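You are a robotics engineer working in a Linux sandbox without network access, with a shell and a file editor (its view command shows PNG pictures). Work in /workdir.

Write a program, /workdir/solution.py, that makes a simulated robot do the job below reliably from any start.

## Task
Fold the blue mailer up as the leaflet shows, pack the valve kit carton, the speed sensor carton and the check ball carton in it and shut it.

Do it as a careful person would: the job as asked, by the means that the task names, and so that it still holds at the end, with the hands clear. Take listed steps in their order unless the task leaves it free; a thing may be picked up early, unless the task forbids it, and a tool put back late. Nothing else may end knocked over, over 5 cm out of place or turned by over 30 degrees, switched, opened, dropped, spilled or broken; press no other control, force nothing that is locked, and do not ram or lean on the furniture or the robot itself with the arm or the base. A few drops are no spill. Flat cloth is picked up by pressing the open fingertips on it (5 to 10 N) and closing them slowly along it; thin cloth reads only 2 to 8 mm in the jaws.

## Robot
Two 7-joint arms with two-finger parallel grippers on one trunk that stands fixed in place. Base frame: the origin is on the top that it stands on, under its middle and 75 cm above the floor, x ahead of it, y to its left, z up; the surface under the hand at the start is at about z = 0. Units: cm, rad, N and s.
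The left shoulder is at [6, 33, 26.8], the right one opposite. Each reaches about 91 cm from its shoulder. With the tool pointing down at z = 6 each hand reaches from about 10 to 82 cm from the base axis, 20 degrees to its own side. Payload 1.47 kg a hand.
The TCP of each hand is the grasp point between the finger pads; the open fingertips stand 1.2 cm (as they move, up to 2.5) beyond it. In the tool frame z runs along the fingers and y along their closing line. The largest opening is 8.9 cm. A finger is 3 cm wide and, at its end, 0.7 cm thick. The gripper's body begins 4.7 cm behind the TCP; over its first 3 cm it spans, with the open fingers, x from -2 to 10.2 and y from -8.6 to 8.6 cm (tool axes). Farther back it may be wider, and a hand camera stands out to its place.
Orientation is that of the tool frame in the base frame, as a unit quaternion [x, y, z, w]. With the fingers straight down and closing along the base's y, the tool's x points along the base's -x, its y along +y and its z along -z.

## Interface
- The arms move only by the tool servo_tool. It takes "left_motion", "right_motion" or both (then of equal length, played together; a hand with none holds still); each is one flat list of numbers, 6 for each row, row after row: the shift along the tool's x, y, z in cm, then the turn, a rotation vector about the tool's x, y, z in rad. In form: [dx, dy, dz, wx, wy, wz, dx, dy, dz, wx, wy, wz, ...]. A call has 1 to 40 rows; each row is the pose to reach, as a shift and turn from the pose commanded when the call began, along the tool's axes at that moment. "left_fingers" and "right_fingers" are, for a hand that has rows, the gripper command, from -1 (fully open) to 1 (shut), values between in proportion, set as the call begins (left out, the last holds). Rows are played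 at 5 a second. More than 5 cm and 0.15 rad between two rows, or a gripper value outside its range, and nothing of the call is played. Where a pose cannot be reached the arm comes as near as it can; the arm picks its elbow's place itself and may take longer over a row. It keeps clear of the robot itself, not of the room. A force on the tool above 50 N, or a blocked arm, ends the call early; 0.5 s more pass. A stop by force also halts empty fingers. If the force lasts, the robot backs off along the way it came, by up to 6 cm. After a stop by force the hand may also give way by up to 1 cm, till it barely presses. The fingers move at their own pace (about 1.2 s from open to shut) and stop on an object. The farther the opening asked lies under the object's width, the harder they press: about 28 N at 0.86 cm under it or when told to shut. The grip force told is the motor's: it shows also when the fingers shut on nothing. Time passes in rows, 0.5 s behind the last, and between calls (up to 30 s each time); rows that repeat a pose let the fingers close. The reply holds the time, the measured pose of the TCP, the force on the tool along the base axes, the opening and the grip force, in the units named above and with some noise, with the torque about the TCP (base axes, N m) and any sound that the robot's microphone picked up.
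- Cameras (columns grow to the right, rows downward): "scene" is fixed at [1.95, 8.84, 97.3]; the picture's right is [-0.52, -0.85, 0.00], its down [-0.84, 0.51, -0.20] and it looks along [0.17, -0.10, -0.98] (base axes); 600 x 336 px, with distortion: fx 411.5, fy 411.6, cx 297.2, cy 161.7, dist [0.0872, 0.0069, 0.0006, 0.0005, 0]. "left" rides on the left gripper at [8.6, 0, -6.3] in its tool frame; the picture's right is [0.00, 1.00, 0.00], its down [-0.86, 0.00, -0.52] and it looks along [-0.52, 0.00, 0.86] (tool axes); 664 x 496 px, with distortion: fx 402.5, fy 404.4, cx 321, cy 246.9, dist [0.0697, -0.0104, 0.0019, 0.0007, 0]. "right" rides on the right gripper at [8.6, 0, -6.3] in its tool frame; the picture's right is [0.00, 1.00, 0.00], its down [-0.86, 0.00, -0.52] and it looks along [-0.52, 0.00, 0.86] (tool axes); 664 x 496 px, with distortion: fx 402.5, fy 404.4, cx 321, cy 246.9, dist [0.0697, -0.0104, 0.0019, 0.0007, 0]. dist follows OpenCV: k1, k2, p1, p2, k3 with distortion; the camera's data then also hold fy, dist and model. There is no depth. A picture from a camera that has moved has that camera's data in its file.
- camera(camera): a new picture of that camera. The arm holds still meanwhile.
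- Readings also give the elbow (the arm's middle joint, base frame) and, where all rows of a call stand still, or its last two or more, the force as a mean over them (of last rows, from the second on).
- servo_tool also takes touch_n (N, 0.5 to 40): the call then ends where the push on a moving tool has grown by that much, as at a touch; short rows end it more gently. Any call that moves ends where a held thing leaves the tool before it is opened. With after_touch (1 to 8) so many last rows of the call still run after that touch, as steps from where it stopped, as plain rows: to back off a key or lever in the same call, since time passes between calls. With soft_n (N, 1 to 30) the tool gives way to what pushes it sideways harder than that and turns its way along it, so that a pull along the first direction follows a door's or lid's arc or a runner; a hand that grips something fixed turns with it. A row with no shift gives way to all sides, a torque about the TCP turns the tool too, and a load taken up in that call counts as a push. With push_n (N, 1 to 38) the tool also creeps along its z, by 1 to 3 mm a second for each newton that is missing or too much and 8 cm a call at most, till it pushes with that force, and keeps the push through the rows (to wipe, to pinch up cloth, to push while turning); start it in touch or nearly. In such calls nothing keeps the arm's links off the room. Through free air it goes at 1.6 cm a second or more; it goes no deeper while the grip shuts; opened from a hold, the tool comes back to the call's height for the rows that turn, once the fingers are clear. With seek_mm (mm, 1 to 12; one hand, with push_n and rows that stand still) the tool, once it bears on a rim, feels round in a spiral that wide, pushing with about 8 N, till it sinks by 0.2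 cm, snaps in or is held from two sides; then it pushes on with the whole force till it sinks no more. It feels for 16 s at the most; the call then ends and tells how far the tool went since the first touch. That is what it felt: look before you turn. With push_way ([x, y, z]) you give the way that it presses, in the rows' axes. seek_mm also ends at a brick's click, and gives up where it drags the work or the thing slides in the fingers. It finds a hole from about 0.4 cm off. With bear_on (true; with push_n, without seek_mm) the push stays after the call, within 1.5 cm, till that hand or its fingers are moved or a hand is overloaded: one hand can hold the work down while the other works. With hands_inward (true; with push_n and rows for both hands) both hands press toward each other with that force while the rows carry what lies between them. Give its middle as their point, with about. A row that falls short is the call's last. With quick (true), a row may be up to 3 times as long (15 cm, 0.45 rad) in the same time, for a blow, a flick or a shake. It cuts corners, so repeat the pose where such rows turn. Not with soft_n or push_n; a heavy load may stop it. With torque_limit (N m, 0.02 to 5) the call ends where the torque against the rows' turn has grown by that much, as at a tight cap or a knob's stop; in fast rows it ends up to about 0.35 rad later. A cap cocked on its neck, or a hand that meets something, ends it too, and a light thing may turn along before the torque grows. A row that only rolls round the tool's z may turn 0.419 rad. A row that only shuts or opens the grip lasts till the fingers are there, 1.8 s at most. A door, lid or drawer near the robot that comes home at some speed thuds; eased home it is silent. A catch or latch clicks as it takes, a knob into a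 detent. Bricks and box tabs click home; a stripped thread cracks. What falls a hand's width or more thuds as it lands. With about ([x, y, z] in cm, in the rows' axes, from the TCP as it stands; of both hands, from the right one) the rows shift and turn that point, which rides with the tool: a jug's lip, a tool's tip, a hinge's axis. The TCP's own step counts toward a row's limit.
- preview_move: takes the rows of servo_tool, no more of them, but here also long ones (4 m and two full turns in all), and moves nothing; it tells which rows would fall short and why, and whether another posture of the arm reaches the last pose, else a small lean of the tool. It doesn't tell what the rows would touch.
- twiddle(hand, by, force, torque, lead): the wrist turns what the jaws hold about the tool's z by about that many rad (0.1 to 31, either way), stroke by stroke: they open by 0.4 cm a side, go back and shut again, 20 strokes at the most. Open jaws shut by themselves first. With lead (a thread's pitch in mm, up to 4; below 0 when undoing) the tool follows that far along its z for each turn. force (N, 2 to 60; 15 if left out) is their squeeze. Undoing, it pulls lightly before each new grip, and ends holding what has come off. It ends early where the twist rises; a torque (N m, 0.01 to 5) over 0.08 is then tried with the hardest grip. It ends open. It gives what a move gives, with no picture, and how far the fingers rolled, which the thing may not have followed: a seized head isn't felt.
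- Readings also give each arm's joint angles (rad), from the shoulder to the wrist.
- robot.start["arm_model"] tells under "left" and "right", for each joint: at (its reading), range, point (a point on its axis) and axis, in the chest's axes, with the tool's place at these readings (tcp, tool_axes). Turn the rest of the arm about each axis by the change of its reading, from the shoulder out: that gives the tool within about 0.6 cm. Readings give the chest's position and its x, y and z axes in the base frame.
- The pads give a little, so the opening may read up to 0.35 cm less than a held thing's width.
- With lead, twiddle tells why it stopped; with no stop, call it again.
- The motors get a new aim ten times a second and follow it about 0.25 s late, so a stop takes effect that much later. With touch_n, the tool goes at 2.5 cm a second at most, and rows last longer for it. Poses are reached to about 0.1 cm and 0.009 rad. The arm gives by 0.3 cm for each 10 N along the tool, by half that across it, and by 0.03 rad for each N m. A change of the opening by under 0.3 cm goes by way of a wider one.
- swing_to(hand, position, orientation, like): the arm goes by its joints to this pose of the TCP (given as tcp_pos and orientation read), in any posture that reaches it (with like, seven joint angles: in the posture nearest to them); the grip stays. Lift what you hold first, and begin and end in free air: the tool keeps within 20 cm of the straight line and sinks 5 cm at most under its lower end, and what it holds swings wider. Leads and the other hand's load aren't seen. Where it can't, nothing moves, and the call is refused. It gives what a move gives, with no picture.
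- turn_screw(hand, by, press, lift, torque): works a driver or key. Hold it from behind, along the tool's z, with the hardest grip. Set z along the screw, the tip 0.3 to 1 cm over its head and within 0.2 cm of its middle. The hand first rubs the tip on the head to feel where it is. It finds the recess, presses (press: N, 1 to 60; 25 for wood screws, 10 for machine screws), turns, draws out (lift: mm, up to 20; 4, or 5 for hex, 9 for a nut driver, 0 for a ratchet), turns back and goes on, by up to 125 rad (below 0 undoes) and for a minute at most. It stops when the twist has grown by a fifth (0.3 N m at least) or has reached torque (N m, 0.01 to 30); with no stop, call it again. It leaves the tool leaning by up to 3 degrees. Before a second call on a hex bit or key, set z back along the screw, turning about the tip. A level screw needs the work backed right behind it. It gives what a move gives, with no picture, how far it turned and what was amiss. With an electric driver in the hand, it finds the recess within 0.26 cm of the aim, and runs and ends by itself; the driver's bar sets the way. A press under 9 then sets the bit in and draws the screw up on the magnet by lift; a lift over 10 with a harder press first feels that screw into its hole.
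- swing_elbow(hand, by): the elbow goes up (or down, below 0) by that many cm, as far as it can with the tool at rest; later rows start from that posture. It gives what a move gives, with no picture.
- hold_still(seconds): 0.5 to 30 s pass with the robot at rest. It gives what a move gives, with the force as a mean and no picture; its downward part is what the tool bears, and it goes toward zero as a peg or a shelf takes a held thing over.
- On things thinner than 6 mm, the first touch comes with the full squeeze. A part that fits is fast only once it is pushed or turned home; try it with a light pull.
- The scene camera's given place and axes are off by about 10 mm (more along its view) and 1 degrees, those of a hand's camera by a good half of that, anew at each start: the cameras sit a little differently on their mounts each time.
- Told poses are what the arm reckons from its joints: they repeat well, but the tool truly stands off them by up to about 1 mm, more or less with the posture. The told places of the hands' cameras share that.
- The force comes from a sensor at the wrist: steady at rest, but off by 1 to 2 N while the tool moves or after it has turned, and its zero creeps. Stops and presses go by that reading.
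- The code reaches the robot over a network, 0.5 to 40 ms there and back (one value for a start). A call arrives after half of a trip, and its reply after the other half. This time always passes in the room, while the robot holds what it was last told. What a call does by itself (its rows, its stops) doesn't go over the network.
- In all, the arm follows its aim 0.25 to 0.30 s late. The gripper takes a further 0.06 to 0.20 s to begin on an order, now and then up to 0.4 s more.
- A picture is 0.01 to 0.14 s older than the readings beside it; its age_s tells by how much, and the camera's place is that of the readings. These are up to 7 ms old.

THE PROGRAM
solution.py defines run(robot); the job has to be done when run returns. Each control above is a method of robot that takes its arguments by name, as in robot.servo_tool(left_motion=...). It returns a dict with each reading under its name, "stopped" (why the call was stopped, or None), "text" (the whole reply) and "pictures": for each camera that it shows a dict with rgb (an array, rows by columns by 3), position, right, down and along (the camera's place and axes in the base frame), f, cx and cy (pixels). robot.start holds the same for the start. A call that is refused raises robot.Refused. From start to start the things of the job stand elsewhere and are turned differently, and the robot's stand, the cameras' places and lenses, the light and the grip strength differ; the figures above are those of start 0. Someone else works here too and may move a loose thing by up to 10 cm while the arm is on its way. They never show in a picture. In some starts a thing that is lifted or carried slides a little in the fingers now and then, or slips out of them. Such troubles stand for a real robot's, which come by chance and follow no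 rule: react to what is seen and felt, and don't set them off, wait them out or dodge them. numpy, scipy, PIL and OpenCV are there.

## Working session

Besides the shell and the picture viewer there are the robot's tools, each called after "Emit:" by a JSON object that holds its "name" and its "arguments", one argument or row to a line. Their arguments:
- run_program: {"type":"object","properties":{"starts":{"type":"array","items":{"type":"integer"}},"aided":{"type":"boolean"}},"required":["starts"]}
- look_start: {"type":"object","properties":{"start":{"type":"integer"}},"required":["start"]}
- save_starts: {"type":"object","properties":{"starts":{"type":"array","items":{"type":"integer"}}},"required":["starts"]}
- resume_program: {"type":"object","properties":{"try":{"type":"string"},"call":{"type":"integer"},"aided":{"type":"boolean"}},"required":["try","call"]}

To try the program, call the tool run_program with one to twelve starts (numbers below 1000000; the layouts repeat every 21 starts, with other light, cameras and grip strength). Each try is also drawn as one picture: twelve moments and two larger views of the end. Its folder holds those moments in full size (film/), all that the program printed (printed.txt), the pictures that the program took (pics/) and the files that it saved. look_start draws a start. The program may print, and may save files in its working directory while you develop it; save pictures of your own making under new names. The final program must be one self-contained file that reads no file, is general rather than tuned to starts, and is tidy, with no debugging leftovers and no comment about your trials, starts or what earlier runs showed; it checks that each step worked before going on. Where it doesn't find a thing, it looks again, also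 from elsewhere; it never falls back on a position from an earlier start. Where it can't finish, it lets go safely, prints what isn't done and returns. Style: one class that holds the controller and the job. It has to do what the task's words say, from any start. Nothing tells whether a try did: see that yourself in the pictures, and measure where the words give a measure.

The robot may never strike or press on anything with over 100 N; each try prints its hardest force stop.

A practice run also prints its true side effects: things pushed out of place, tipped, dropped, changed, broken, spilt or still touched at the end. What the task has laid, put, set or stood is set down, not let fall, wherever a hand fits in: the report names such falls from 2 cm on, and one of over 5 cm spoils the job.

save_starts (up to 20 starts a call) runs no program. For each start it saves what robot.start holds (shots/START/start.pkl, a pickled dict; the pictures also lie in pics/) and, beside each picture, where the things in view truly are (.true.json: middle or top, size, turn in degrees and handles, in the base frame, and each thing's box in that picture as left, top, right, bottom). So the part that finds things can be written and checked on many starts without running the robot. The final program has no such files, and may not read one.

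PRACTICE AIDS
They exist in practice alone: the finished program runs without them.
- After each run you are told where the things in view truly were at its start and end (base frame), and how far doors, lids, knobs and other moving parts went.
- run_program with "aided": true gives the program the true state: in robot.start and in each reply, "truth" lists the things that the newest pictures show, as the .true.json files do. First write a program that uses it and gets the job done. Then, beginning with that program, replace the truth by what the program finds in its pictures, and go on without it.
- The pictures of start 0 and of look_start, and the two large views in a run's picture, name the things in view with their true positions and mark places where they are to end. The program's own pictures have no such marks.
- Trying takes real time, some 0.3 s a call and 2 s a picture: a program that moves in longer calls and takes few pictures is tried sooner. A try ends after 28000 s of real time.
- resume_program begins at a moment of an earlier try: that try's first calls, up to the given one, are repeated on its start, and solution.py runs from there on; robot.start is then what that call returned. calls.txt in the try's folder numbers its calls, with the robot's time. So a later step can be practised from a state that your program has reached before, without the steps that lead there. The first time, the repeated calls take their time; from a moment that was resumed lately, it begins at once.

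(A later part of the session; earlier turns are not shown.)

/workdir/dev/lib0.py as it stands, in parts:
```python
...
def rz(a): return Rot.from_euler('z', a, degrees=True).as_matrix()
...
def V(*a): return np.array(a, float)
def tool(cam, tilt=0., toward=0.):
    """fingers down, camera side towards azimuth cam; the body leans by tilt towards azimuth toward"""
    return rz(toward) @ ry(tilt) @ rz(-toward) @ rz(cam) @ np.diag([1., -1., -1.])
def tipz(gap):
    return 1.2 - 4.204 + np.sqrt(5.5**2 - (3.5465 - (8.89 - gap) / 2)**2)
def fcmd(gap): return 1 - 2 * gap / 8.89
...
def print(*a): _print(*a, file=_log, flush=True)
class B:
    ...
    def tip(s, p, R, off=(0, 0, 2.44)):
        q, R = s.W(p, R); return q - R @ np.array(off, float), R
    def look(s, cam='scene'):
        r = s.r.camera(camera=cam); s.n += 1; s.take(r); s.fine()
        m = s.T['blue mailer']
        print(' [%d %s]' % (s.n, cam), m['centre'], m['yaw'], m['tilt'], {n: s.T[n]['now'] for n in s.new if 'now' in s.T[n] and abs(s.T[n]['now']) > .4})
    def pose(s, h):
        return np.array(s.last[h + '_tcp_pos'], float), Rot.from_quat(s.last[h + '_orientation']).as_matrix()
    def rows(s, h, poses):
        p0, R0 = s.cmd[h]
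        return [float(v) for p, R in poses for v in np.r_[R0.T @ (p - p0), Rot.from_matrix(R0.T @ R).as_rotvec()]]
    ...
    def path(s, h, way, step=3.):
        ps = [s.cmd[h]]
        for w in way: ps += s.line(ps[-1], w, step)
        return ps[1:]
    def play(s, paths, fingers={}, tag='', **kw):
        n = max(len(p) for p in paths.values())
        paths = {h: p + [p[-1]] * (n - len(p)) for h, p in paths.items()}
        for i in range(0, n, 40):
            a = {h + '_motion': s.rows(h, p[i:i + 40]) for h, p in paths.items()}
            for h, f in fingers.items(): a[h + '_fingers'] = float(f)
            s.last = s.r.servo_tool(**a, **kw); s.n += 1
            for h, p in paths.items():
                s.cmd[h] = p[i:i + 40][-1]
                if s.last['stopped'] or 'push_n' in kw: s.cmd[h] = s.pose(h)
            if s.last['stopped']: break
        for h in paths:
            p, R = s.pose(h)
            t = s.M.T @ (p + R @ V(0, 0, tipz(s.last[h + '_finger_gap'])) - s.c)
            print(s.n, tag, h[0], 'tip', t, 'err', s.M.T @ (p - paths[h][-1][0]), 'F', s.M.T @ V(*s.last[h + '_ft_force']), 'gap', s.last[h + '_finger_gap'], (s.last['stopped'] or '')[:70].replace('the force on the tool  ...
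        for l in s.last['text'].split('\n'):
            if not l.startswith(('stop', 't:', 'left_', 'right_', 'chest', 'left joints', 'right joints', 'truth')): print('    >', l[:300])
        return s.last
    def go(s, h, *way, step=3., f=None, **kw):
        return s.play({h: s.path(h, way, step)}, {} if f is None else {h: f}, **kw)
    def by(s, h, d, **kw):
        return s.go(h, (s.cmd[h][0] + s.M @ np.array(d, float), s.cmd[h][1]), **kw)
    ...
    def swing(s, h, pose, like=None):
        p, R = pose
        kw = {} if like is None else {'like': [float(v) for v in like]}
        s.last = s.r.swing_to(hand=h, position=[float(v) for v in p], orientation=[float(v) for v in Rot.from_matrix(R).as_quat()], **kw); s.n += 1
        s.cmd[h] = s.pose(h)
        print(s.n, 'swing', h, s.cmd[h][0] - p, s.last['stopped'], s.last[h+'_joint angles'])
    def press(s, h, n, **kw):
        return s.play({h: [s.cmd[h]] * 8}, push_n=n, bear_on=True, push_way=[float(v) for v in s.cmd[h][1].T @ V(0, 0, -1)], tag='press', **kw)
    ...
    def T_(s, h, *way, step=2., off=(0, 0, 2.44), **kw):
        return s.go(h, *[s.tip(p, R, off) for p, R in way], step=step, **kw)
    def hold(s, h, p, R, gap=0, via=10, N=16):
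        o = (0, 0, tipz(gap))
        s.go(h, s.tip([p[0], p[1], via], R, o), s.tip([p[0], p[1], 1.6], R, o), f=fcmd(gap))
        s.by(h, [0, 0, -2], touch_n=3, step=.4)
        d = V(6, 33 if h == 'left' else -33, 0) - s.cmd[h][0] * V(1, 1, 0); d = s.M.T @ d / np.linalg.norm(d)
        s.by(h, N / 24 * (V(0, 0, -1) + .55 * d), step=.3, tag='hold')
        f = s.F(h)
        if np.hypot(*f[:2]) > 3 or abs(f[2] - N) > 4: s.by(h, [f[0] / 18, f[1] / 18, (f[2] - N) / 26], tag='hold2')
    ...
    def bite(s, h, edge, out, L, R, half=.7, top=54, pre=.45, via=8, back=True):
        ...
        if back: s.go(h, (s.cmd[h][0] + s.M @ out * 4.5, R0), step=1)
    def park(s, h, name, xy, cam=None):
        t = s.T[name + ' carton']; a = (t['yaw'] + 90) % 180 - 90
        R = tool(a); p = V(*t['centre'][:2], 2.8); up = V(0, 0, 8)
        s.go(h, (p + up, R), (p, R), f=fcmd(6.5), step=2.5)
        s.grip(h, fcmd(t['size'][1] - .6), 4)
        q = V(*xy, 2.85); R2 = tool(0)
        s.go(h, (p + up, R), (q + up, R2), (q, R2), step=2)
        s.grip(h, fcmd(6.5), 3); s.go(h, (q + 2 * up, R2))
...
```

View /workdir/tmp/m.png

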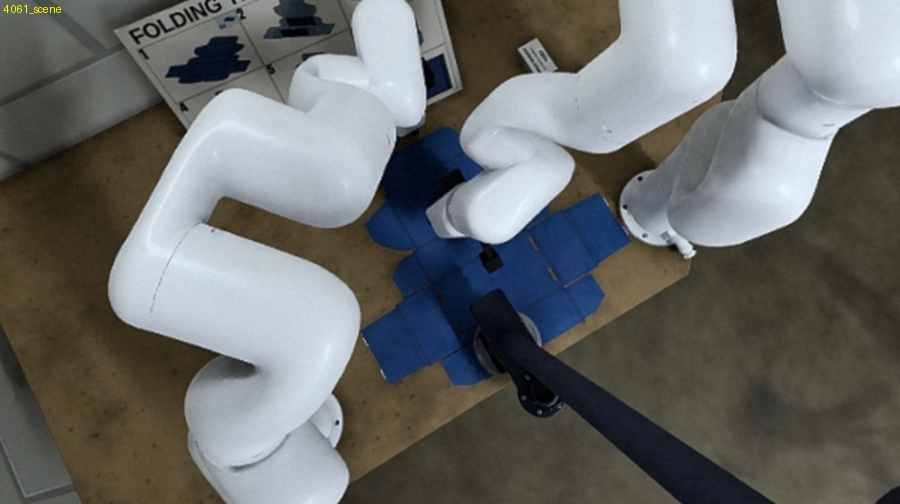

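```bash
cd /workdir && for r in 006 009 010; do echo == $r; sed -n '/^def run/,$p' runs/${r}_start0/solution.py | cut -c1-190 | head -24; done; for r in 006 007; do echo == $r; cat runs/${r}_start0/log.txt runs/${r}_start0/printed.txt 2>/dev/null| cut -c1-130 | head -22; done
```

```text
== 006
def run(robot):
    b = B(robot); b.look()
    p0 = b.cmd['left'][0].copy(); R0 = b.cmd['left'][1]
    L = 5.4
    for pre in (.1, .2, .35):
        arc = lambda a: (p0 + b.M @ V(0, L * (np.cos(np.radians(a)) - 1) - pre, L * np.sin(np.radians(a))), R0)
        b.play({'left': [arc(0)] * 3}, tag='pre')
        b.play({'left': [arc(a) for a in np.arange(2, 16, 2)]})
        b.look()
        if b.T['left lid wing']['now'] > 5: break
        b.by('left', [0, 1.5, 0]); b.go('left', (p0 + b.M @ V(0, 1, 0), R0)); b.go('left', (p0, R0), step=.3)
    for a0 in (15, 30):
        b.play({'left': [arc(a) for a in np.arange(a0 + 3, a0 + 16, 3)]})
        b.look()
    b.look('left')
    b.by('left', [0, 3, 0]); b.look()
    for v in (11, 10, 9, 8, 7):
        b.go('left', b.tip([18, 15, 3], tool(90)), b.tip([18, v + 1.5, 3], tool(90)), step=1); b.look()
        b.go('left', b.tip([18, 15, 3], tool(90)), step=1); b.look()
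    b.look('right')
    robot.hold_still(seconds=20); b.look()
== 009
def run(robot):
    b = B(robot); b.look()
    b.press('right', 25)
    def trial(name, R, gap, off, pre, v=-3):
        print('====', name)
        o = V(0, 0, tipz(gap)) + off
        b.go('left', b.tip([28.6, v, 6], R, o), b.tip([28.6, v, 1.0], R, o), f=fcmd(gap))
        b.by('left', [0, 0, -2], touch_n=2, step=.3)
        b.by('left', [-2, 0, .05], touch_n=2, step=.2)
        p0 = b.cmd['left'][0].copy(); R0 = b.cmd['left'][1]
        L = 5.6
        arc = lambda a: (p0 + b.M @ V(L * (np.cos(np.radians(a)) - 1) - pre - .1 * np.sin(np.radians(a)), 0, L * np.sin(np.radians(a)) * .9), R0)
        b.play({'left': [arc(0)] * 3}, tag='pre')
        b.play({'left': [arc(a) for a in (2, 4, 6)]}); b.look()
        b.play({'left': [arc(a) for a in (8, 10, 12)]}); b.look()
        b.by('left', [1.5, 0, 0]); b.by('left', [0, 0, 4])
    b.go('left', b.tip([28, 6, 20], tool(90)))
    trial('back 0', tool(90), 0, V(0, 0, 0), .4, 3)
    trial('back 6', tool(90, 6, 0), 0, V(0, 0, 0), .4, 3)
    R = tool(90, 8, 0)
    s = np.sign((R.T @ V(1, 0, 0))[1])
    trial('pad 8', R, 3, V(0, s * 1.5, 0), .25, 3)
    trial('pad 8 light', R, 3, V(0, s * 1.5, 0), .12, 3)
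    b.look('left')
== 010
def run(robot):
    b = B(robot); b.look()
    b.shift('right', (12, 6), 0, step=.5); b.look()
    b.shift('right', (9, 6), 0, step=.5); b.look()
    b.by('right', [0, 0, 3])
    b.hold('right', [19, -4], tool(-90), 8.89, 25, via=3)
    Rl = tool(90)
    b.go('left', b.tip([28, 8, 20], Rl))
    b.bite('left', [27.8, 4], (1, 0), 5.6, Rl); b.look()
    b.by('right', [0, 0, 5]); b.look()
    b.hold('right', [0, -19], tool(-90), 8.89, 25, via=5)
    print(b.last['right_joint angles'])
    b.look()
== 006
 [1 scene] [13.0, -0.9, 0.2] -92.0 0 {}
2 pre l tip [17.94 15.17  0.1 ] err [0.   0.09 0.  ] F [-0.02  3.3   0.7 ] gap 0.0 
3  l tip [17.95 15.    1.41] err [0.01 0.09 0.  ] F [-0.3   2.79 -1.  ] gap 0.0 
 [4 scene] [13.0, -0.9, 0.2] -92.0 0 {'left lid wing': 12.1}
5  l tip [18.   14.34  2.79] err [ 0.06 -0.   -0.01] F [-0.01  0.2  -0.3 ] gap 0.0 
 [6 scene] [13.0, -0.9, 0.2] -92.0 0 {}
7  l tip [17.96 13.52  3.93] err [0.02 0.03 0.01] F [ 0.1 -0.1 -0.2] gap 0.0 
 [8 scene] [13.0, -0.9, 0.2] -92.0 0 {}
 [9 left] [13.0, -0.9, 0.2] -92.0 0 {}
10  l tip [17.97 16.45  3.97] err [ 0.02 -0.03  0.05] F [ 0.  -0.1 -0.1] gap 0.0 
 [11 scene] [13.0, -0.9, 0.2] -92.0 0 {}
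12  l tip [18.1  12.47  3.04] err [ 0.11 -0.03  0.02] F [0.19 0.21 0.1 ] gap 0.0 
 [13 scene] [13.0, -0.9, 0.2] -92.0 0 {}
14  l tip [18.06 15.    3.05] err [ 0.07 -0.    0.03] F [0.1 0.  0.1] gap 0.0 
 [15 scene] [13.0, -0.9, 0.2] -92.0 0 {}
16  l tip [18.03 11.53  3.01] err [ 0.04  0.03 -0.01] F [-0.01  0.4  -0.3 ] gap 0.0 
 [17 scene] [13.0, -0.9, 0.2] -92.0 0 {}
18  l tip [18.03 15.    3.06] err [ 0.04 -0.    0.04] F [0.2  0.11 0.  ] gap 0.0 
 [19 scene] [13.0, -0.9, 0.2] -92.0 0 {}
20  l tip [18.02 10.5   3.03] err [ 0.02 -0.    0.01] F [-0.51  0.38 -0.5 ] gap 0.0 
 [21 scene] [13.0, -0.9, 0.2] -92.0 0 {}
22  l tip [18.06 14.98  3.02] err [ 0.07 -0.02  0.  ] F [ 0.1  0.  -0.1] gap 0.0 
== 007
 [1 scene] [13.0, -0.9, 0.2] -92.0 0 {}
2 pre l tip [17.96 15.17  0.09] err [ 0.02  0.19 -0.01] F [0.18 3.31 0.  ] gap 0.0 
3  l tip [17.95 15.01  1.28] err [ 0.01  0.29 -0.08] F [ 0.55  7.22 -0.3 ] gap 0.0 
 [4 scene] [13.0, -0.9, 0.2] -92.0 0 {'left lid wing': 12.7}
5  l tip [17.95 14.55  2.51] err [ 0.    0.43 -0.02] F [ 0.45 10.02  2.3 ] gap 0.0 
 [6 scene] [13.0, -0.9, 0.2] -92.0 0 {'left lid wing': 26.6}
7  l tip [18.04 13.61  3.78] err [0.1  0.42 0.24] F [-0.91 11.68  8.2 ] gap 0.0 
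 [8 scene] [13.1, -0.9, 0.2] -92.0 0 {'left lid wing': 43.2}
9  l tip [17.94 12.28  4.8 ] err [0.09 0.27 0.49] F [-5.51 11.61 17.5 ] gap 0.0 
 [10 scene] [13.1, -0.9, 0.2] -92.0 0 {'left lid wing': 61.0}
 [11 left] [13.1, -0.9, 0.2] -92.0 0 {'left lid wing': 61.0}
12  l tip [17.91 15.    2.37] err [0.06 0.   0.06] F [0.19 0.21 0.  ] gap 0.0 
 [13 scene] [13.1, -0.9, 0.2] -92.0 0 {'left lid wing': 27.9}
14  l tip [18.06 12.59  2.23] err [0.05 0.09 0.01] F [-0.58  2.18  0.6 ] gap 0.0 
 [15 scene] [13.1, -1.0, 0.2] -92.0 0 {'left lid wing': 56.9}
16  l tip [18.07 14.95  2.25] err [ 0.06 -0.05  0.03] F [ 0.1 -0.1 -0.2] gap 0.0 
 [17 scene] [13.1, -1.0, 0.2] -92.0 0 {'left lid wing': 28.3}
18  l tip [18.04 11.53  2.22] err [ 0.03  0.03 -0.  ] F [0.04 1.8  0.2 ] gap 0.0 
 [19 scene] [13.1, -1.0, 0.2] -92.0 0 {'left lid wing': 70.5}
20  l tip [18.07 14.95  2.24] err [ 0.06 -0.05  0.02] F [ 0.09  0.2  -0.1 ] gap 0.0 
 [21 scene] [13.1, -1.0, 0.2] -92.0 0 {'left lid wing': 32.9}
22  l tip [18.06 10.47  2.27] err [ 0.06 -0.03  0.05] F [0.45 1.32 0.1 ] gap 0.0 
```

```bash
cd /workdir && sed -n 26,40p runs/014_start0/calls.txt; dev/x <<'EOF'
def run(robot):
    b = B(robot); b.look()
    b.press('right', 25)
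    b.bite('left', [27.8, 0], (1, 0), 5.6, tool(90), top=62); b.look()
EOF
```

```text
26 62.5 s camera
27 64.1 s servo_tool
28 65.2 s servo_tool
29 66.8 s servo_tool
30 69.6 s servo_tool
31 71.2 s servo_tool
32 71.2 s camera
33 76.5 s swing_to
34 78.0 s servo_tool
35 79.3 s servo_tool
36 80.9 s servo_tool
37 81.7 s servo_tool
38 83.7 s servo_tool
39 85.3 s servo_tool
40 87.0 s servo_tool
```

Emit:
{"name": "resume_program", "arguments": {
  "try": "runs/014_start0",
  "call": 35,
  "aided": true
}}

```text
start 0: the program ran to its end; ended at 94 s after 12 calls; force stops 0; side effects: parts mailer lid is still touched; picture: runs/015_start0/film.png
truly, at the start (base frame, cm): blue mailer middle [13.0, -0.9, 0.2], turned -92.0 degrees; valve kit carton middle [23.6, 23.8, 0.9], turned -110.0 degrees; blue mailer inside top [13.4, -0.9, 0.3], turned -92.0 degrees; speed sensor carton middle [32.5, -20.9, 0.9], turned 63.0 degrees; check ball carton middle [23.1, -22.9, 0.8], turned 168.0 degrees; leaflet middle [51.6, 3.6, 13.3], turned -95.0 degrees; blue mailer left lid wing middle [30.3, 9.1, 0.2], turned to 0.0 degrees (shut 90.0, open 0.0); blue mailer tuck flap middle [38.0, -1.7, 0.2], turned to 0.0 degrees (shut 90.0, open 0.0); blue mailer lid middle [29.9, -1.4, 0.2], turned to 0.0 degrees (shut 90.0, open 0.0); blue mailer left back ear middle [21.8, 10.2, 0.2], turned to -0.0 degrees (shut 90.0, open 0.0); blue mailer back wall middle [21.6, -1.2, 0.2], turned to -0.0 degrees (shut 90.0, open 0.0); blue mailer right lid wing middle [29.6, -11.9, 0.2], turned to 0.0 degrees (shut 90.0, open 0.0); blue mailer right back ear middle [21.0, -12.5, 0.2], turned to -0.0 degrees (shut 90.0, open 0.0); blue mailer left outer wall middle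 [13.4, 11.6, 0.2], turned to 0.0 degrees (shut 90.0, open 0.0); blue mailer left wall top middle [13.5, 15.1, 0.2], turned to -0.0 degrees (shut 90.0, open 0.0); blue mailer left inner wall middle [13.6, 18.5, 0.2], turned to -0.0 degrees (shut 90.0, open 0.0)
truly, at the end (base frame, cm): blue mailer middle [9.0, -3.8, 0.2], turned -90.0 degrees; blue mailer inside top [9.4, -3.8, 0.3], turned -90.0 degrees; speed sensor carton middle [37.9, -29.9, 0.9], turned 0.0 degrees; blue mailer lid middle [26.0, -3.9, 0.1], turned to 0.1 degrees (shut 90.0, open 0.0); blue mailer back wall middle [17.6, -3.9, 0.2], turned to -0.0 degrees (shut 90.0, open 0.0); blue mailer tuck flap middle [34.0, -4.0, 0.3], turned to 4.0 degrees (shut 90.0, open 0.0); blue mailer left lid wing middle [26.0, 6.6, 0.2], turned to 0.2 degrees (shut 90.0, open 0.0); blue mailer right lid wing middle [25.9, -14.4, 0.2], turned to 0.2 degrees (shut 90.0, open 0.0); blue mailer left back ear middle [17.5, 7.5, 0.2], turned to 0.2 degrees (shut 90.0, open 0.0); blue mailer right back ear middle [17.4, -15.2, 0.2], turned to 0.2 degrees (shut 90.0, open 0.0); leaflet middle [51.6, 3.6, 13.3], turned -95.0 degrees; blue mailer left outer wall middle [9.1, 8.7, 0.2], turned to 0.0 degrees (shut 90.0, open 0.0); blue mailer right outer wall middle [9.0, -16.3, 0.2], turned to 0.1 degrees (shut 90.0, open 0.0); blue mailer left wall top middle [9.1, 12.2, 0.2], turned to 0.0 degrees (shut 90.0, open 0.0); blue mailer right wall top middle [8.9, -19.8, 0.2], turned to 0.0 degrees (shut 90.0, open 0.0); blue mailer front wall middle [0.5, -3.8, 0.2], turned to 0.0 degrees (shut 90.0, open 0.0)
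truly, parts that move: blue mailer left lid wing turns from 90 (shut) to 0 (open) degrees: 0 at the start, 0 to 0.2 on the way, 0.2 at the end; blue mailer tuck flap turns from 90 (shut) to 0 (open) degrees: 0 at the start, -0.1 to 7.6 on the way, 4 at the end; blue mailer lid turns from 90 (shut) to 0 (open) degrees: 0 at the start, 0 to 0.1 on the way, 0.1 at the end; blue mailer left back ear turns from 90 (shut) to 0 (open) degrees: -0 at the start, -0 to 0.2 on the way, 0.2 at the end; blue mailer back wall turns from 90 (shut) to 0 (open) degrees: -0 at the start, -0 to -0 on the way, -0 at the end; blue mailer right lid wing turns from 90 (shut) to 0 (open) degrees: 0 at the start, 0 to 0.2 on the way, 0.2 at the end; blue mailer right back ear turns from 90 (shut) to 0 (open) degrees: -0 at the start, -0 to 0.2 on the way, 0.2 at the end; blue mailer left outer wall turns from 90 (shut) to 0 (open) degrees: 0 at the start, 0 to 0.1 on the way, 0 at the end
```

```bash
cd /workdir && dev/l "cut -c1-130"
```

```text
/workdir/runs/015_start0
06:58:29
 [1 scene] [9.0, -3.8, 0.2] -90.0 0 {}
2 press r tip [14.98  0.07  0.75] err [ 0.02  0.02 -0.05] F [-3.97 -5.92 22.6 ] gap 0.0 
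3  l tip [29.25  0.05  0.97] err [0.05 0.04 0.05] F [ 0.4 -0.5  0.5] gap 0.0 
4  l tip [29.22  0.04  0.02] err [0.02 0.03 1.1 ] F [-0.   0.1  0.4] gap 0.0 stopped in row 5 (left hand): the force on the tool c
5  l tip [28.5  -0.01  0.07] err [ 1.28 -0.04  0.05] F [ 1.   -0.19  0.1 ] gap 0.0 stopped in row 7 (left hand): the force on the 
6 preload l tip [28.43 -0.01  0.12] err [ 0.36 -0.    0.05] F [ 6.11 -1.17 -0.3 ] gap 0.0 
7 bite l tip [28.34  0.01  0.84] err [0.35 0.02 0.01] F [ 7.31 -1.66 -1.4 ] gap 0.0 
 [8 scene] [9.0, -3.8, 0.2] -90.0 0 {'tuck flap': 7.6}
9 bite l tip [25.23 -0.08  3.87] err [-0.07 -0.04 -0.07] F [ 0.1 -0.1 -0.1] gap 0.0 
 [10 scene] [9.0, -3.8, 0.2] -90.0 0 {'tuck flap': 4.0}
11  l tip [29.75 -0.02  3.83] err [-0.06  0.02 -0.11] F [-0.2 -0.  -0.3] gap 0.0 
 [12 scene] [9.0, -3.8, 0.2] -90.0 0 {'tuck flap': 4.0}
```

```bash
cd /workdir
python3 - <<'EOF'
s=open('dev/lib0.py').read()
i=s.index("    def hold(s"); j=s.index("    def park(s")
new='''    def sw(s, h, p, cam, tilt=0, toward=0):
        k = 1 if h == 'right' else -1
        s.swing(h, s.tip(p, tool(cam, tilt, toward)), like=[.8 * k, -.3, 0, 2.5, 0, .7, k - np.radians(cam + s.yaw)])
    def hold(s, h, p, R, gap=0, via=10, N=12):
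        o = (0, 0, tipz(gap))
        s.go(h, s.tip([p[0], p[1], via], R, o), s.tip([p[0], p[1], 1.8], R, o), f=fcmd(gap))
        s.by(h, [0, 0, -2], touch_n=3, step=.4)
        s.press(h, N)
    def up(s, h, z=6):
        s.cmd[h] = s.pose(h); s.by(h, [0, 0, z])
    def bite(s, h, edge, out, L, R, half=1.5, top=54, pre=.3, via=8, back=4.5):
        out = V(*out, 0); e = V(*edge, 0) + out * (half + .7)
        s.go(h, s.tip(e + V(0, 0, via), R), s.tip(e + V(0, 0, .9), R), f=1)
        s.by(h, [0, 0, -2], touch_n=2, step=.3)
        s.by(h, -2 * out, touch_n=2.5, step=.2)
        p0, R0 = s.cmd[h]
        def arc(a):
            a = np.radians(a); r = L - pre
            return (p0 + s.M @ (out * (r * np.cos(a) - L) + V(0, 0, r * np.sin(a) - .12 * (1 - np.cos(a)))), R0)
        s.play({h: [arc(0)] * 2}, tag='preload')
        s.play({h: [arc(a) for a in np.arange(3, top + 1, 3)]}, tag='bite'); s.look()
        if back: s.go(h, (s.cmd[h][0] + s.M @ out * back, R0), step=1)
'''
open('dev/lib0.py','w').write(s[:i]+new+s[j:])
EOF
dev/x <<'EOF'
def run(robot):
    b = B(robot); b.look()
    b.up('right', 3); b.hold('right', [13, 0], tool(180, 20, 180), via=3, N=20)
    b.sw('left', [29, 4, 14], -180)
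    b.bite('left', [27.8, 2], (1, 0), 5.6, tool(180), top=66, back=0)
    b.by('left', [2, 0, -.5]); b.by('left', [0, 0, 4]); b.look()
    b.up('right', 3); b.hold('right', [3, -5], tool(180, 15, 180), via=3)
    R = tool(180, 48, 90)
    b.T_('left', ([26.3, 12, 8], R), ([26.3, 9.5, .7], R), ([26.3, 6, .7], R), step=1.5); b.look()
    def peg(a):
        r = 20.6; t = np.radians(a)
        return [5.4 + r * np.cos(t), 6, .7 + r * np.sin(t)], tool(180, 48 - 28 * min(1, a / 90), 90)
    for a0 in (0, 30, 60):
        b.T_('left', *[peg(a) for a in range(a0 + 5, a0 + 31, 5)]); b.look()
    print(b.last['left_joint angles'], b.last['right_joint angles'])
    b.T_('left', *[peg(a) for a in range(85, 39, -5)]); b.look()
EOF
```

```text
(no output)
```

Emit:
{"name": "resume_program", "arguments": {
  "try": "runs/014_start0",
  "call": 35,
  "aided": true
}}

```text
start 0: the program crashed; ended at 85 s after 6 calls; force stops 0; side effects: parts mailer back is still touched; picture: runs/016_start0/film.png
truly, at the start (base frame, cm): blue mailer middle [13.0, -0.9, 0.2], turned -92.0 degrees; valve kit carton middle [23.6, 23.8, 0.9], turned -110.0 degrees; blue mailer inside top [13.4, -0.9, 0.3], turned -92.0 degrees; speed sensor carton middle [32.5, -20.9, 0.9], turned 63.0 degrees; check ball carton middle [23.1, -22.9, 0.8], turned 168.0 degrees; leaflet middle [51.6, 3.6, 13.3], turned -95.0 degrees; blue mailer left lid wing middle [30.3, 9.1, 0.2], turned to 0.0 degrees (shut 90.0, open 0.0); blue mailer tuck flap middle [38.0, -1.7, 0.2], turned to 0.0 degrees (shut 90.0, open 0.0); blue mailer lid middle [29.9, -1.4, 0.2], turned to 0.0 degrees (shut 90.0, open 0.0); blue mailer left back ear middle [21.8, 10.2, 0.2], turned to -0.0 degrees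 (shut 90.0, open 0.0); blue mailer back wall middle [21.6, -1.2, 0.2], turned to -0.0 degrees (shut 90.0, open 0.0); blue mailer right lid wing middle [29.6, -11.9, 0.2], turned to 0.0 degrees (shut 90.0, open 0.0); blue mailer right back ear middle [21.0, -12.5, 0.2], turned to -0.0 degrees (shut 90.0, open 0.0); blue mailer left outer wall middle [13.4, 11.6, 0.2], turned to 0.0 degrees (shut 90.0, open 0.0); blue mailer left wall top middle [13.5, 15.1, 0.2], turned to -0.0 degrees (shut 90.0, open 0.0); blue mailer left inner wall middle [13.6, 18.5, 0.2], turned to -0.0 degrees (shut 90.0, open 0.0)
truly, at the end (base frame, cm): blue mailer middle [9.0, -3.8, 0.2], turned -90.0 degrees; valve kit carton middle [33.0, 33.0, 0.9], turned 179.0 degrees; speed sensor carton middle [37.9, -29.9, 0.9], turned 0.0 degrees; check ball carton middle [30.1, -34.9, 0.8], turned -180.0 degrees; blue mailer back wall middle [17.6, -3.9, 0.2], turned to -0.0 degrees (shut 90.0, open 0.0); blue mailer lid middle [26.0, -3.9, 0.2], turned to 0.1 degrees (shut 90.0, open 0.0); blue mailer right lid wing middle [25.9, -14.4, 0.2], turned to 0.2 degrees (shut 90.0, open 0.0); blue mailer left lid wing middle [26.0, 6.6, 0.2], turned to 0.2 degrees (shut 90.0, open 0.0); blue mailer right back ear middle [17.4, -15.2, 0.2], turned to 0.2 degrees (shut 90.0, open 0.0); blue mailer left back ear middle [17.5, 7.5, 0.2], turned to 0.2 degrees (shut 90.0, open 0.0); blue mailer tuck flap middle [34.0, -4.0, 0.2], turned to 0.0 degrees (shut 90.0, open 0.0); blue mailer right outer wall middle [8.9, -16.3, 0.2], turned to 0.1 degrees (shut 90.0, open 0.0); blue mailer left outer wall middle [9.1, 8.7, 0.2], turned to 0.0 degrees (shut 90.0, open 0.0); leaflet middle [51.6, 3.6, 13.3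], turned -95.0 degrees; blue mailer right wall top middle [8.9, -19.8, 0.2], turned to 0.0 degrees (shut 90.0, open 0.0); blue mailer left wall top middle [9.1, 12.2, 0.2], turned to 0.0 degrees (shut 90.0, open 0.0)
truly, parts that move: blue mailer left lid wing turns from 90 (shut) to 0 (open) degrees: 0 at the start, 0 to 0.2 on the way, 0.2 at the end; blue mailer tuck flap turns from 90 (shut) to 0 (open) degrees: 0 at the start, 0 to 0 on the way, 0 at the end; blue mailer lid turns from 90 (shut) to 0 (open) degrees: 0 at the start, 0 to 0.1 on the way, 0.1 at the end; blue mailer left back ear turns from 90 (shut) to 0 (open) degrees: -0 at the start, -0 to 0.2 on the way, 0.2 at the end; blue mailer back wall turns from 90 (shut) to 0 (open) degrees: -0 at the start, -0 to -0 on the way, -0 at the end; blue mailer right lid wing turns from 90 (shut) to 0 (open) degrees: 0 at the start, 0 to 0.2 on the way, 0.2 at the end; blue mailer right back ear turns from 90 (shut) to 0 (open) degrees: -0 at the start, -0 to 0.2 on the way, 0.2 at the end; blue mailer left outer wall turns from 90 (shut) to 0 (open) degrees: 0 at the start, 0 to 0 on the way, 0 at the end
Traceback (most recent call last):
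  File "solution.py", line 152, in run
    b.sw('left', [29, 4, 14], -180)
    ~~~~^^^^^^^^^^^^^^^^^^^^^^^^^^^
  File "solution.py", line 109, in sw
    s.swing(h, s.tip(p, tool(cam, tilt, toward)), like=[.8 * k, -.3, 0, 2.5, 0, .7, k - np.radians(cam + s.yaw)])
    ~~~~~~~^^^^^^^^^^^^^^^^^^^^^^^^^^^^^^^^^^^^^^^^^^^^^^^^^^^^^^^^^^^^^^^^^^^^^^^^^^^^^^^^^^^^^^^^^^^^^^^^^^^^^^
  File "solution.py", line 79, in swing
    s.last = s.r.swing_to(hand=h, position=[float(v) for v in p], orientation=[float(v) for v in Rot.from_matrix(R).as_quat()], **kw); s.n += 1
             ~~~~~~~~~~~~^^^^^^^^^^^^^^^^^^^^^^^^^^^^^^^^^^^^^^^^^^^^^^^^^^^^^^^^^^^^^^^^^^^^^^^^^^^^^^^^^^^^^^^^^^^^^^^^^^^^^^^^^^^^
Refused: it found no way there; nothing moved
```

```bash
cd /workdir && dev/l "cut -c1-130"; python3 dev/m.py - 3 1 1:
```

```text
/workdir/runs/016_start0
07:00:18
 [1 scene] [9.0, -3.8, 0.2] -90.0 0 {}
2  r tip [14.99 -0.08  3.82] err [ 0.03 -0.13  0.02] F [ 0.2  0.1 -0.2] gap 0.0 
3  r tip [12.96 -0.02  1.82] err [-0.05 -0.03  0.01] F [ 0.2  0.  -0.1] gap 0.0 
4  r tip [12.98 -0.03  0.81] err [-0.03 -0.04  1.  ] F [ 0.1 -0.1  1. ] gap 0.0 stopped in row 4 (right hand): the force on the to
5 press r tip [13.   -0.02  0.75] err [ 0.03  0.02 -0.05] F [-4.26 -6.42 21.2 ] gap 0.0 Traceback (most recent call last):
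  File "/workdir/dev/m.py", line 16, in <module>
    W=int(max(i.width for i in ims)*sc);H=int(max(i.height for i in ims)*sc)
          ~~~^^^^^^^^^^^^^^^^^^^^^^
ValueError: max() iterable argument is empty
```

```bash
cd /workdir && python3 - <<'EOF'
s=open('dev/lib0.py').read()
i=s.index("    def sw(s"); j=s.index("    def hold(s")
new='''    def turn(s, h, cam):
        p, R = s.cmd[h]; x = R.T @ s.M @ rz(cam)[:, 0]; a = np.arctan2(x[1], x[0]); j = s.last[h + '_joint angles'][6]
        a = min((a, a - 2 * np.pi, a + 2 * np.pi), key=lambda t: abs(j + t))
        n = int(abs(a) / .4) + 1
        s.play({h: [(p, R @ rz(np.degrees(a * k / n))) for k in range(1, n + 1)]}, tag='turn') if abs(a) < 3 else [s.play({h: [(p, s.cmd[h][1] @ rz(np.degrees(a / 2 * k / (n // 2 + 1)))) for k in range(1, n // 2 + 2)]}, tag='turn') for _ in (0, 1)]
    def J(s): print('   J', V(*s.last['left_joint angles']), V(*s.last['right_joint angles']))
'''
open('dev/lib0.py','w').write(s[:i]+new+s[j:])
EOF
dev/x <<'EOF'
def run(robot):
    b = B(robot); b.look()
    b.up('right', 3); b.T_('right', ([13, -8, 6], tool(180, 20, 180)))
    b.T_('left', ([22, 18, 16], tool(90))); b.turn('left', -180)
    b.hold('right', [13, 0], tool(180, 20, 180), via=3, N=20)
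    b.T_('left', ([29, 8, 14], tool(180)))
    b.bite('left', [27.8, 2], (1, 0), 5.6, tool(180), top=66, back=0)
    b.by('left', [2, 0, -.5]); b.by('left', [0, 0, 4]); b.look()
    b.up('right', 3); b.hold('right', [3, -5], tool(180, 15, 180), via=3)
    R = tool(180, 48, 90)
    b.T_('left', ([26.3, 12, 8], R), ([26.3, 9.5, .7], R), ([26.3, 6, .7], R), step=1.5); b.look()
    def peg(a):
        r = 20.6; t = np.radians(a)
        return [5.4 + r * np.cos(t), 6, .7 + r * np.sin(t)], tool(180, 48 - 28 * min(1, a / 90), 90)
    for a0 in (0, 30, 60):
        b.T_('left', *[peg(a) for a in range(a0 + 5, a0 + 31, 5)]); b.look()
    b.J()
    b.T_('left', *[peg(a) for a in range(85, 39, -5)]); b.look()
EOF
```

```text
(no output)
```

Emit:
{"name": "resume_program", "arguments": {
  "try": "runs/014_start0",
  "call": 35,
  "aided": true
}}

```text
start 0: the program ran to its end; ended at 123 s after 32 calls; force stops 0; side effects: parts mailer is still touched; picture: runs/017_start0/film.png
truly, at the start (base frame, cm): blue mailer middle [13.0, -0.9, 0.2], turned -92.0 degrees; valve kit carton middle [23.6, 23.8, 0.9], turned -110.0 degrees; blue mailer inside top [13.4, -0.9, 0.3], turned -92.0 degrees; speed sensor carton middle [32.5, -20.9, 0.9], turned 63.0 degrees; check ball carton middle [23.1, -22.9, 0.8], turned 168.0 degrees; leaflet middle [51.6, 3.6, 13.3], turned -95.0 degrees; blue mailer left lid wing middle [30.3, 9.1, 0.2], turned to 0.0 degrees (shut 90.0, open 0.0); blue mailer tuck flap middle [38.0, -1.7, 0.2], turned to 0.0 degrees (shut 90.0, open 0.0); blue mailer lid middle [29.9, -1.4, 0.2], turned to 0.0 degrees (shut 90.0, open 0.0); blue mailer left back ear middle [21.8, 10.2, 0.2], turned to -0.0 degrees (shut 90.0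, open 0.0); blue mailer back wall middle [21.6, -1.2, 0.2], turned to -0.0 degrees (shut 90.0, open 0.0); blue mailer right lid wing middle [29.6, -11.9, 0.2], turned to 0.0 degrees (shut 90.0, open 0.0); blue mailer right back ear middle [21.0, -12.5, 0.2], turned to -0.0 degrees (shut 90.0, open 0.0); blue mailer left outer wall middle [13.4, 11.6, 0.2], turned to 0.0 degrees (shut 90.0, open 0.0); blue mailer left wall top middle [13.5, 15.1, 0.2], turned to -0.0 degrees (shut 90.0, open 0.0); blue mailer left inner wall middle [13.6, 18.5, 0.2], turned to -0.0 degrees (shut 90.0, open 0.0)
truly, at the end (base frame, cm): blue mailer middle [9.0, -3.8, 0.2], turned -90.0 degrees; valve kit carton middle [33.0, 33.0, 0.9], turned 179.0 degrees; blue mailer inside top [9.4, -3.8, 0.3], turned -90.0 degrees; speed sensor carton middle [37.9, -29.9, 0.9], turned 0.0 degrees; check ball carton middle [30.1, -34.9, 0.8], turned -180.0 degrees; blue mailer right outer wall middle [8.9, -16.3, 0.2], turned to 0.0 degrees (shut 90.0, open 0.0); blue mailer back wall middle [17.6, -3.8, 0.2], turned to 0.0 degrees (shut 90.0, open 0.0); blue mailer right back ear middle [17.3, -15.2, 0.2], turned to 0.2 degrees (shut 90.0, open 0.0); blue mailer right wall top middle [8.9, -19.7, 0.2], turned to 0.0 degrees (shut 90.0, open 0.0); blue mailer front wall middle [0.5, -3.7, 0.2], turned to 0.0 degrees (shut 90.0, open 0.0); blue mailer right front ear middle [0.5, -15.1, 0.2], turned to 0.1 degrees (shut 90.0, open 0.0); blue mailer right inner wall middle [8.9, -23.2, 0.2], turned to 0.0 degrees (shut 90.0, open 0.0); blue mailer lid middle [25.9, -3.9, 0.2], turned to 0.1 degrees (shut 90.0, open 0.0); blue mailer right lid wing middle [25.9, -14.4, 0.2], turned to 0.2 degrees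 (shut 90.0, open 0.0); blue mailer left back ear middle [17.5, 7.6, 0.2], turned to 0.2 degrees (shut 90.0, open 0.0); blue mailer left outer wall middle [9.1, 8.7, 0.2], turned to -0.0 degrees (shut 90.0, open 0.0)
truly, parts that move: blue mailer left lid wing turns from 90 (shut) to 0 (open) degrees: 0 at the start, 0 to 0.2 on the way, 0.2 at the end; blue mailer tuck flap turns from 90 (shut) to 0 (open) degrees: 0 at the start, 0 to 0 on the way, 0 at the end; blue mailer lid turns from 90 (shut) to 0 (open) degrees: 0 at the start, 0 to 0.1 on the way, 0.1 at the end; blue mailer left back ear turns from 90 (shut) to 0 (open) degrees: -0 at the start, -0 to 0.2 on the way, 0.2 at the end; blue mailer back wall turns from 90 (shut) to 0 (open) degrees: -0 at the start, -0 to -0 on the way, 0 at the end; blue mailer right lid wing turns from 90 (shut) to 0 (open) degrees: 0 at the start, 0 to 0.2 on the way, 0.2 at the end; blue mailer right back ear turns from 90 (shut) to 0 (open) degrees: -0 at the start, -0 to 0.2 on the way, 0.2 at the end; blue mailer left outer wall turns from 90 (shut) to 0 (open) degrees: 0 at the start, 0 to 0 on the way, -0 at the end
```

```bash
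cd /workdir && dev/l "cut -c1-130"; python3 dev/m.py - 3 1 1:
```

```text
/workdir/runs/017_start0
07:02:01
 [1 scene] [9.0, -3.8, 0.2] -90.0 0 {}
2  r tip [14.99 -0.08  3.82] err [ 0.03 -0.13  0.02] F [ 0.2  0.1 -0.2] gap 0.0 
3  r tip [13.   -8.11  5.97] err [ 0.01 -0.11 -0.04] F [-0.1 -0.  -0.2] gap 0.0 
4  l tip [21.93 18.04 16.04] err [-0.07  0.04  0.02] F [ 0.2 -0.3  0.5] gap 0.0 
5 turn l tip [22.04 17.97 15.96] err [ 0.04 -0.05 -0.06] F [ 0.1 -0.2  0.1] gap 0.0 
6  r tip [13.   -0.    1.83] err [-0.01 -0.    0.03] F [-0.2  0.1  0.1] gap 0.0 
7  r tip [12.97 -0.06  0.82] err [-0.04 -0.05  1.02] F [ 0.1 -0.5  1.2] gap 0.0 stopped in row 4 (right hand): the force on the to
8 press r tip [12.98 -0.03  0.75] err [ 0.02  0.03 -0.07] F [-2.96 -7.62 21.5 ] gap 0.0 
9  l tip [27.88  9.64 14.29] err [-1.12  1.63  0.27] F [ 0.1  0.2 -0.2] gap 0.0 
    > left hand out of reach, approached as far as the arm can: row 7 (row 7: the arm would meet the robot's body; short by 2.0 cm
10  l tip [27.88  9.64 14.29] err [-2.12  7.63 13.37] F [ 0.1  0.1 -0.3] gap 0.0 
    > left hand out of reach, approached as far as the arm can: row 1 (row 1: the arm would meet the robot's body; short by 2.8 cm
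11  l tip [27.87  9.67 12.3 ] err [-2.13  7.66 13.38] F [ 0.  -0.1 -0.1] gap 0.0 
12  l tip [25.9   9.63 12.29] err [-2.1   7.62 13.37] F [0.  0.  0.1] gap 0.0 
13 preload l tip [25.62  9.63 12.31] err [-2.09  7.62 13.39] F [0.2 0.2 0.1] gap 0.0 
14 bite l tip [23.16  9.65 16.69] err [-1.39  7.64 13.  ] F [ 0.  -0.3  0.1] gap 0.0 
    > left hand out of reach, approached as far as the arm can: row 21 (row 21: the arm would meet the robot's body; short by 0.5 
 [15 scene] [9.0, -3.8, 0.2] -90.0 0 {}
16  l tip [25.19  9.54 16.21] err [-1.36  7.58 13.02] F [ 0.2 -0.1  0.4] gap 0.0 
17  l tip [25.17  9.59 18.48] err [-1.39  7.63 11.29] F [0.1 0.2 0.2] gap 0.0 
    > left hand out of reach, approached as far as the arm can: row 2 (row 2: the arm would meet the robot's body; short by 1.7 cm
 [18 scene] [9.0, -3.8, 0.2] -90.0 0 {}
19  r tip [13.04 -0.07  3.37] err [ 0.05 -0.05 -0.38] F [-0.1  0.1  0. ] gap 0.0 
20  r tip [ 3.05 -5.05  1.34] err [ 0.05 -0.05 -0.46] F [ 0.  -0.3 -0.2] gap 0.0 
21  r tip [ 3.03 -5.03  0.69] err [ 0.03 -0.03  0.89] F [ 0.1 -0.3  1. ] gap 0.0 stopped in row 4 (right hand): the force on the t
22 press r tip [ 3.   -5.    0.67] err [-0.03  0.02 -0.02] F [ 1.7  -0.69  5.  ] gap 0.0 
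23  l tip [24.88 13.66 11.99] err [-1.42  7.64 11.29] F [0.3 0.3 0.7] gap 0.0 
 [24 scene] [9.0, -3.8, 0.2] -90.0 0 {}
25  l tip [21.79 13.56 22.35] err [-1.47  7.54 11.34] F [-0.   0.2 -0.2] gap 0.0 
 [26 scene] [9.0, -3.8, 0.2] -90.0 0 {}
27  l tip [14.28 13.55 29.84] err [-1.42  7.53 11.29] F [0.1 0.  0.2] gap 0.0 
 [28 scene] [9.0, -3.8, 0.2] -90.0 0 {}
29  l tip [ 3.91 13.54 32.63] err [-1.5   7.53 11.32] F [-0.1  0.4  0.8] gap 0.0 
 [30 scene] [9.0, -3.8, 0.2] -90.0 0 {}
   J [-0.78 -1.63  0.31  2.41  0.91  2.43  2.99] [ 1.02 -0.31  0.53  3.05 -0.29  0.37 -1.33]
31  l tip [19.76 13.58 25.21] err [-1.41  7.56 11.26] F [-0.   0.1  0.5] gap 0.0 
 [32 scene] [9.0, -3.8, 0.2] -90.0 0 {}
runs/017_start0 8 (1800, 1008)
```

```bash
cd /workdir && python3 - <<'EOF'
s=open('dev/lib0.py').read()
s=s.replace("""print('    >', l[:300])
""","""print('    >', l[:300])
        if 'out of reach' in s.last['text'] and not getattr(s, 'lax', 0): s.J(); s.look(); raise SystemExit
""")
s=s.replace("""    def J(s)""","""    def pre(s, h, *way, step=1.):
        ps = s.path(h, [s.tip(p, R) for p, R in way], step)
        while len(ps) > 40: step *= 1.3; ps = s.path(h, [s.tip(p, R) for p, R in way], step)
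        r = s.r.preview_move(**{h + '_motion': s.rows(h, ps)}); s.n += 1
        t = r['text']; import re; m = re.search(r'rows? (\\d+)', t)
        if m: p, R = ps[int(m.group(1)) - 1]; print(s.n, 'pre', h[0], s.M.T @ (p + R[:, 2] * 2.44 - s.c), t[:260].replace('\\n', ' '))
        else: print(s.n, 'pre', h[0], t[:100].replace('\\n', ' '))
    def J(s)""")
open('dev/lib0.py','w').write(s)
EOF
dev/x <<'EOF'
def run(robot):
    b = B(robot); b.look(); b.J()
    R = tool(180)
    b.pre('left', ([34, 18, 14], R), ([34, 5, 14], R), ([34, 5, 0], R), ([20, 5, 0], R))
    b.pre('left', ([34, 18, 14], R), ([34, 0, 14], R), ([34, 0, 0], R), ([20, 0, 0], R))
    b.pre('left', ([30, 18, 14], R), ([30, 18, 0], R), ([30, 0, 0], R))
    b.up('right', 3); b.T_('right', ([13, -6, 1], tool(180, 20, 220))); b.J()
    b.pre('left', ([34, 18, 14], R), ([34, 5, 14], R), ([34, 5, 0], R), ([20, 5, 0], R))
    b.pre('left', ([30, 18, 14], R), ([30, 18, 0], R), ([30, 0, 0], R))
    b.T_('right', ([13, -20, 10], tool(180))); b.J()
    b.pre('left', ([34, 18, 14], R), ([34, 5, 14], R), ([34, 5, 0], R), ([20, 5, 0], R))
    b.pre('left', ([30, 18, 14], R), ([30, 18, 0], R), ([30, 0, 0], R))
EOF
grep -n . runs/017_start0/calls.txt | sed -n 40,44p
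```

```text
40:40 85.1 s servo_tool
41:41 86.5 s servo_tool
42:42 87.9 s servo_tool
43:43 90.0 s servo_tool
44:44 92.3 s servo_tool
```

Emit:
{"name": "resume_program", "arguments": {
  "try": "runs/017_start0",
  "call": 43,
  "aided": true
}}

```text
start 0: the program ran to its end; ended at 97 s after 11 calls; force stops 0; side effects: none; picture: runs/018_start0/film.png
truly, at the start (base frame, cm): blue mailer middle [13.0, -0.9, 0.2], turned -92.0 degrees; valve kit carton middle [23.6, 23.8, 0.9], turned -110.0 degrees; blue mailer inside top [13.4, -0.9, 0.3], turned -92.0 degrees; speed sensor carton middle [32.5, -20.9, 0.9], turned 63.0 degrees; check ball carton middle [23.1, -22.9, 0.8], turned 168.0 degrees; leaflet middle [51.6, 3.6, 13.3], turned -95.0 degrees; blue mailer left lid wing middle [30.3, 9.1, 0.2], turned to 0.0 degrees (shut 90.0, open 0.0); blue mailer tuck flap middle [38.0, -1.7, 0.2], turned to 0.0 degrees (shut 90.0, open 0.0); blue mailer lid middle [29.9, -1.4, 0.2], turned to 0.0 degrees (shut 90.0, open 0.0); blue mailer left back ear middle [21.8, 10.2, 0.2], turned to -0.0 degrees (shut 90.0, open 0.0); blue mailer back wall middle [21.6, -1.2, 0.2], turned to -0.0 degrees (shut 90.0, open 0.0); blue mailer right lid wing middle [29.6, -11.9, 0.2], turned to 0.0 degrees (shut 90.0, open 0.0); blue mailer right back ear middle [21.0, -12.5, 0.2], turned to -0.0 degrees (shut 90.0, open 0.0); blue mailer left outer wall middle [13.4, 11.6, 0.2], turned to 0.0 degrees (shut 90.0, open 0.0); blue mailer left wall top middle [13.5, 15.1, 0.2], turned to -0.0 degrees (shut 90.0, open 0.0); blue mailer left inner wall middle [13.6, 18.5, 0.2], turned to -0.0 degrees (shut 90.0, open 0.0)
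truly, at the end (base frame, cm): blue mailer middle [9.1, -4.1, 0.2], turned -91.0 degrees; valve kit carton middle [33.0, 33.0, 0.9], turned 179.0 degrees; blue mailer inside top [9.5, -4.1, 0.3], turned -91.0 degrees; speed sensor carton middle [37.9, -29.9, 0.9], turned 0.0 degrees; check ball carton middle [30.1, -34.9, 0.8], turned -180.0 degrees; blue mailer right back ear middle [17.4, -15.5, 0.2], turned to 0.2 degrees (shut 90.0, open 0.0); blue mailer right lid wing middle [25.9, -14.8, 0.2], turned to 0.2 degrees (shut 90.0, open 0.0); blue mailer right inner wall middle [8.9, -23.5, 0.2], turned to 0.0 degrees (shut 90.0, open 0.0); blue mailer right wall top middle [8.9, -20.1, 0.2], turned to 0.0 degrees (shut 90.0, open 0.0); blue mailer right outer wall middle [9.0, -16.6, 0.2], turned to 0.0 degrees (shut 90.0, open 0.0); blue mailer left lid wing middle [26.2, 6.3, 0.2], turned to 0.2 degrees (shut 90.0, open 0.0); blue mailer lid middle [26.0, -4.2, 0.2], turned to 0.1 degrees (shut 90.0, open 0.0); blue mailer back wall middle [17.7, -4.2, 0.2], turned to -0.0 degrees (shut 90.0, open 0.0); blue mailer left back ear middle [17.6, 7.2, 0.2], turned to 0.2 degrees (shut 90.0, open 0.0); leaflet middle [51.6, 3.6, 13.3], turned -95.0 degrees; blue mailer right front ear middle [0.6, -15.4, 0.2], turned to 0.1 degrees (shut 90.0, open 0.0)
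truly, parts that move: blue mailer left lid wing turns from 90 (shut) to 0 (open) degrees: 0 at the start, 0 to 0.2 on the way, 0.2 at the end; blue mailer tuck flap turns from 90 (shut) to 0 (open) degrees: 0 at the start, 0 to 0 on the way, 0 at the end; blue mailer lid turns from 90 (shut) to 0 (open) degrees: 0 at the start, 0 to 0.1 on the way, 0.1 at the end; blue mailer left back ear turns from 90 (shut) to 0 (open) degrees: -0 at the start, -0 to 0.2 on the way, 0.2 at the end; blue mailer back wall turns from 90 (shut) to 0 (open) degrees: -0 at the start, -0 to -0 on the way, -0 at the end; blue mailer right lid wing turns from 90 (shut) to 0 (open) degrees: 0 at the start, 0 to 0.2 on the way, 0.2 at the end; blue mailer right back ear turns from 90 (shut) to 0 (open) degrees: -0 at the start, -0 to 0.2 on the way, 0.2 at the end; blue mailer left outer wall turns from 90 (shut) to 0 (open) degrees: 0 at the start, 0 to 0 on the way, 0 at the end
```

```bash
cd /workdir && dev/l "cut -c1-300"
```

```text
/workdir/runs/018_start0
07:03:27
 [1 scene] [9.0, -3.8, 0.2] -90.0 0 {}
   J [-0.57 -1.02  1.02  2.56  0.83  1.38  3.06] [ 0.66 -0.03  0.5   2.79 -0.92  0.39 -1.12]
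2 pre l [34.    5.   10.89] left hand would fall short: row 18, 19, 20, 21, 22, 23, 24, 25, 26, 27, 28, 29, 30, 31, 32, 33, 34 (row 18: the arm would meet the robot's body; short by 1.6 cm and 0.0 rad; another posture of the arm reaches the last pose)
3 pre l [34.    3.27 14.  ] left hand would fall short: row 17, 18, 19, 20, 21, 22, 23, 24, 25, 26, 27, 28, 29, 30, 31, 32, 33, 34, 35, 36, 37 (row 17: the arm would meet the other arm; short by 0.4 cm and 0.0 rad; another posture of the arm reaches the last pose)
4 pre l [30.    6.43  0.  ] left hand would fall short: row 27, 28, 29, 30, 31, 32 (row 27: the arm would meet the robot's body; short by 0.4 cm and 0.0 rad; another posture of the arm reaches the last pose)
5  r tip [13.06 -0.13  3.29] err [ 0.06 -0.1  -0.46] F [-0.1 -0.1 -0.2] gap 0.0 
6  r tip [13.   -6.02  0.72] err [ 0.   -0.03 -0.3 ] F [-1.4   0.29  5.2 ] gap 0.0 
   J [-0.57 -1.02  1.02  2.56  0.83  1.38  3.06] [ 0.85 -0.14 -0.14  2.93 -1.92  0.02 -0.51]
7 pre l [34.    5.   10.89] left hand would fall short: row 18, 19, 20, 21, 22, 23, 24, 25, 26, 27, 28, 29, 30, 31, 32, 33, 34 (row 18: the arm would meet the robot's body; short by 1.6 cm and 0.0 rad; another posture of the arm reaches the last pose)
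8 pre l [30.    6.43  0.  ] left hand would fall short: row 27, 28, 29, 30, 31, 32 (row 27: the arm would meet the robot's body; short by 0.4 cm and 0.0 rad; another posture of the arm reaches the last pose)
9  r tip [ 12.95 -20.11   9.49] err [-0.06 -0.14 -0.53] F [-0.1 -0.  -0.2] gap 0.0 
   J [-0.57 -1.02  1.02  2.56  0.83  1.38  3.06] [-0.53 -0.48  0.77  2.72 -2.68 -0.83 -0.13]
10 pre l [34.    5.   10.89] left hand would fall short: row 18, 19, 20, 21, 22, 23, 24, 25, 26, 27, 28, 29, 30, 31, 32, 33, 34 (row 18: the arm would meet the robot's body; short by 1.6 cm and 0.0 rad; another posture of the arm reaches the last pose)
11 pre l [30.    6.43  0.  ] left hand would fall short: row 27, 28, 29, 30, 31, 32 (row 27: the arm would meet the robot's body; short by 0.4 cm and 0.0 rad; another posture of the arm reaches the last pose)
```

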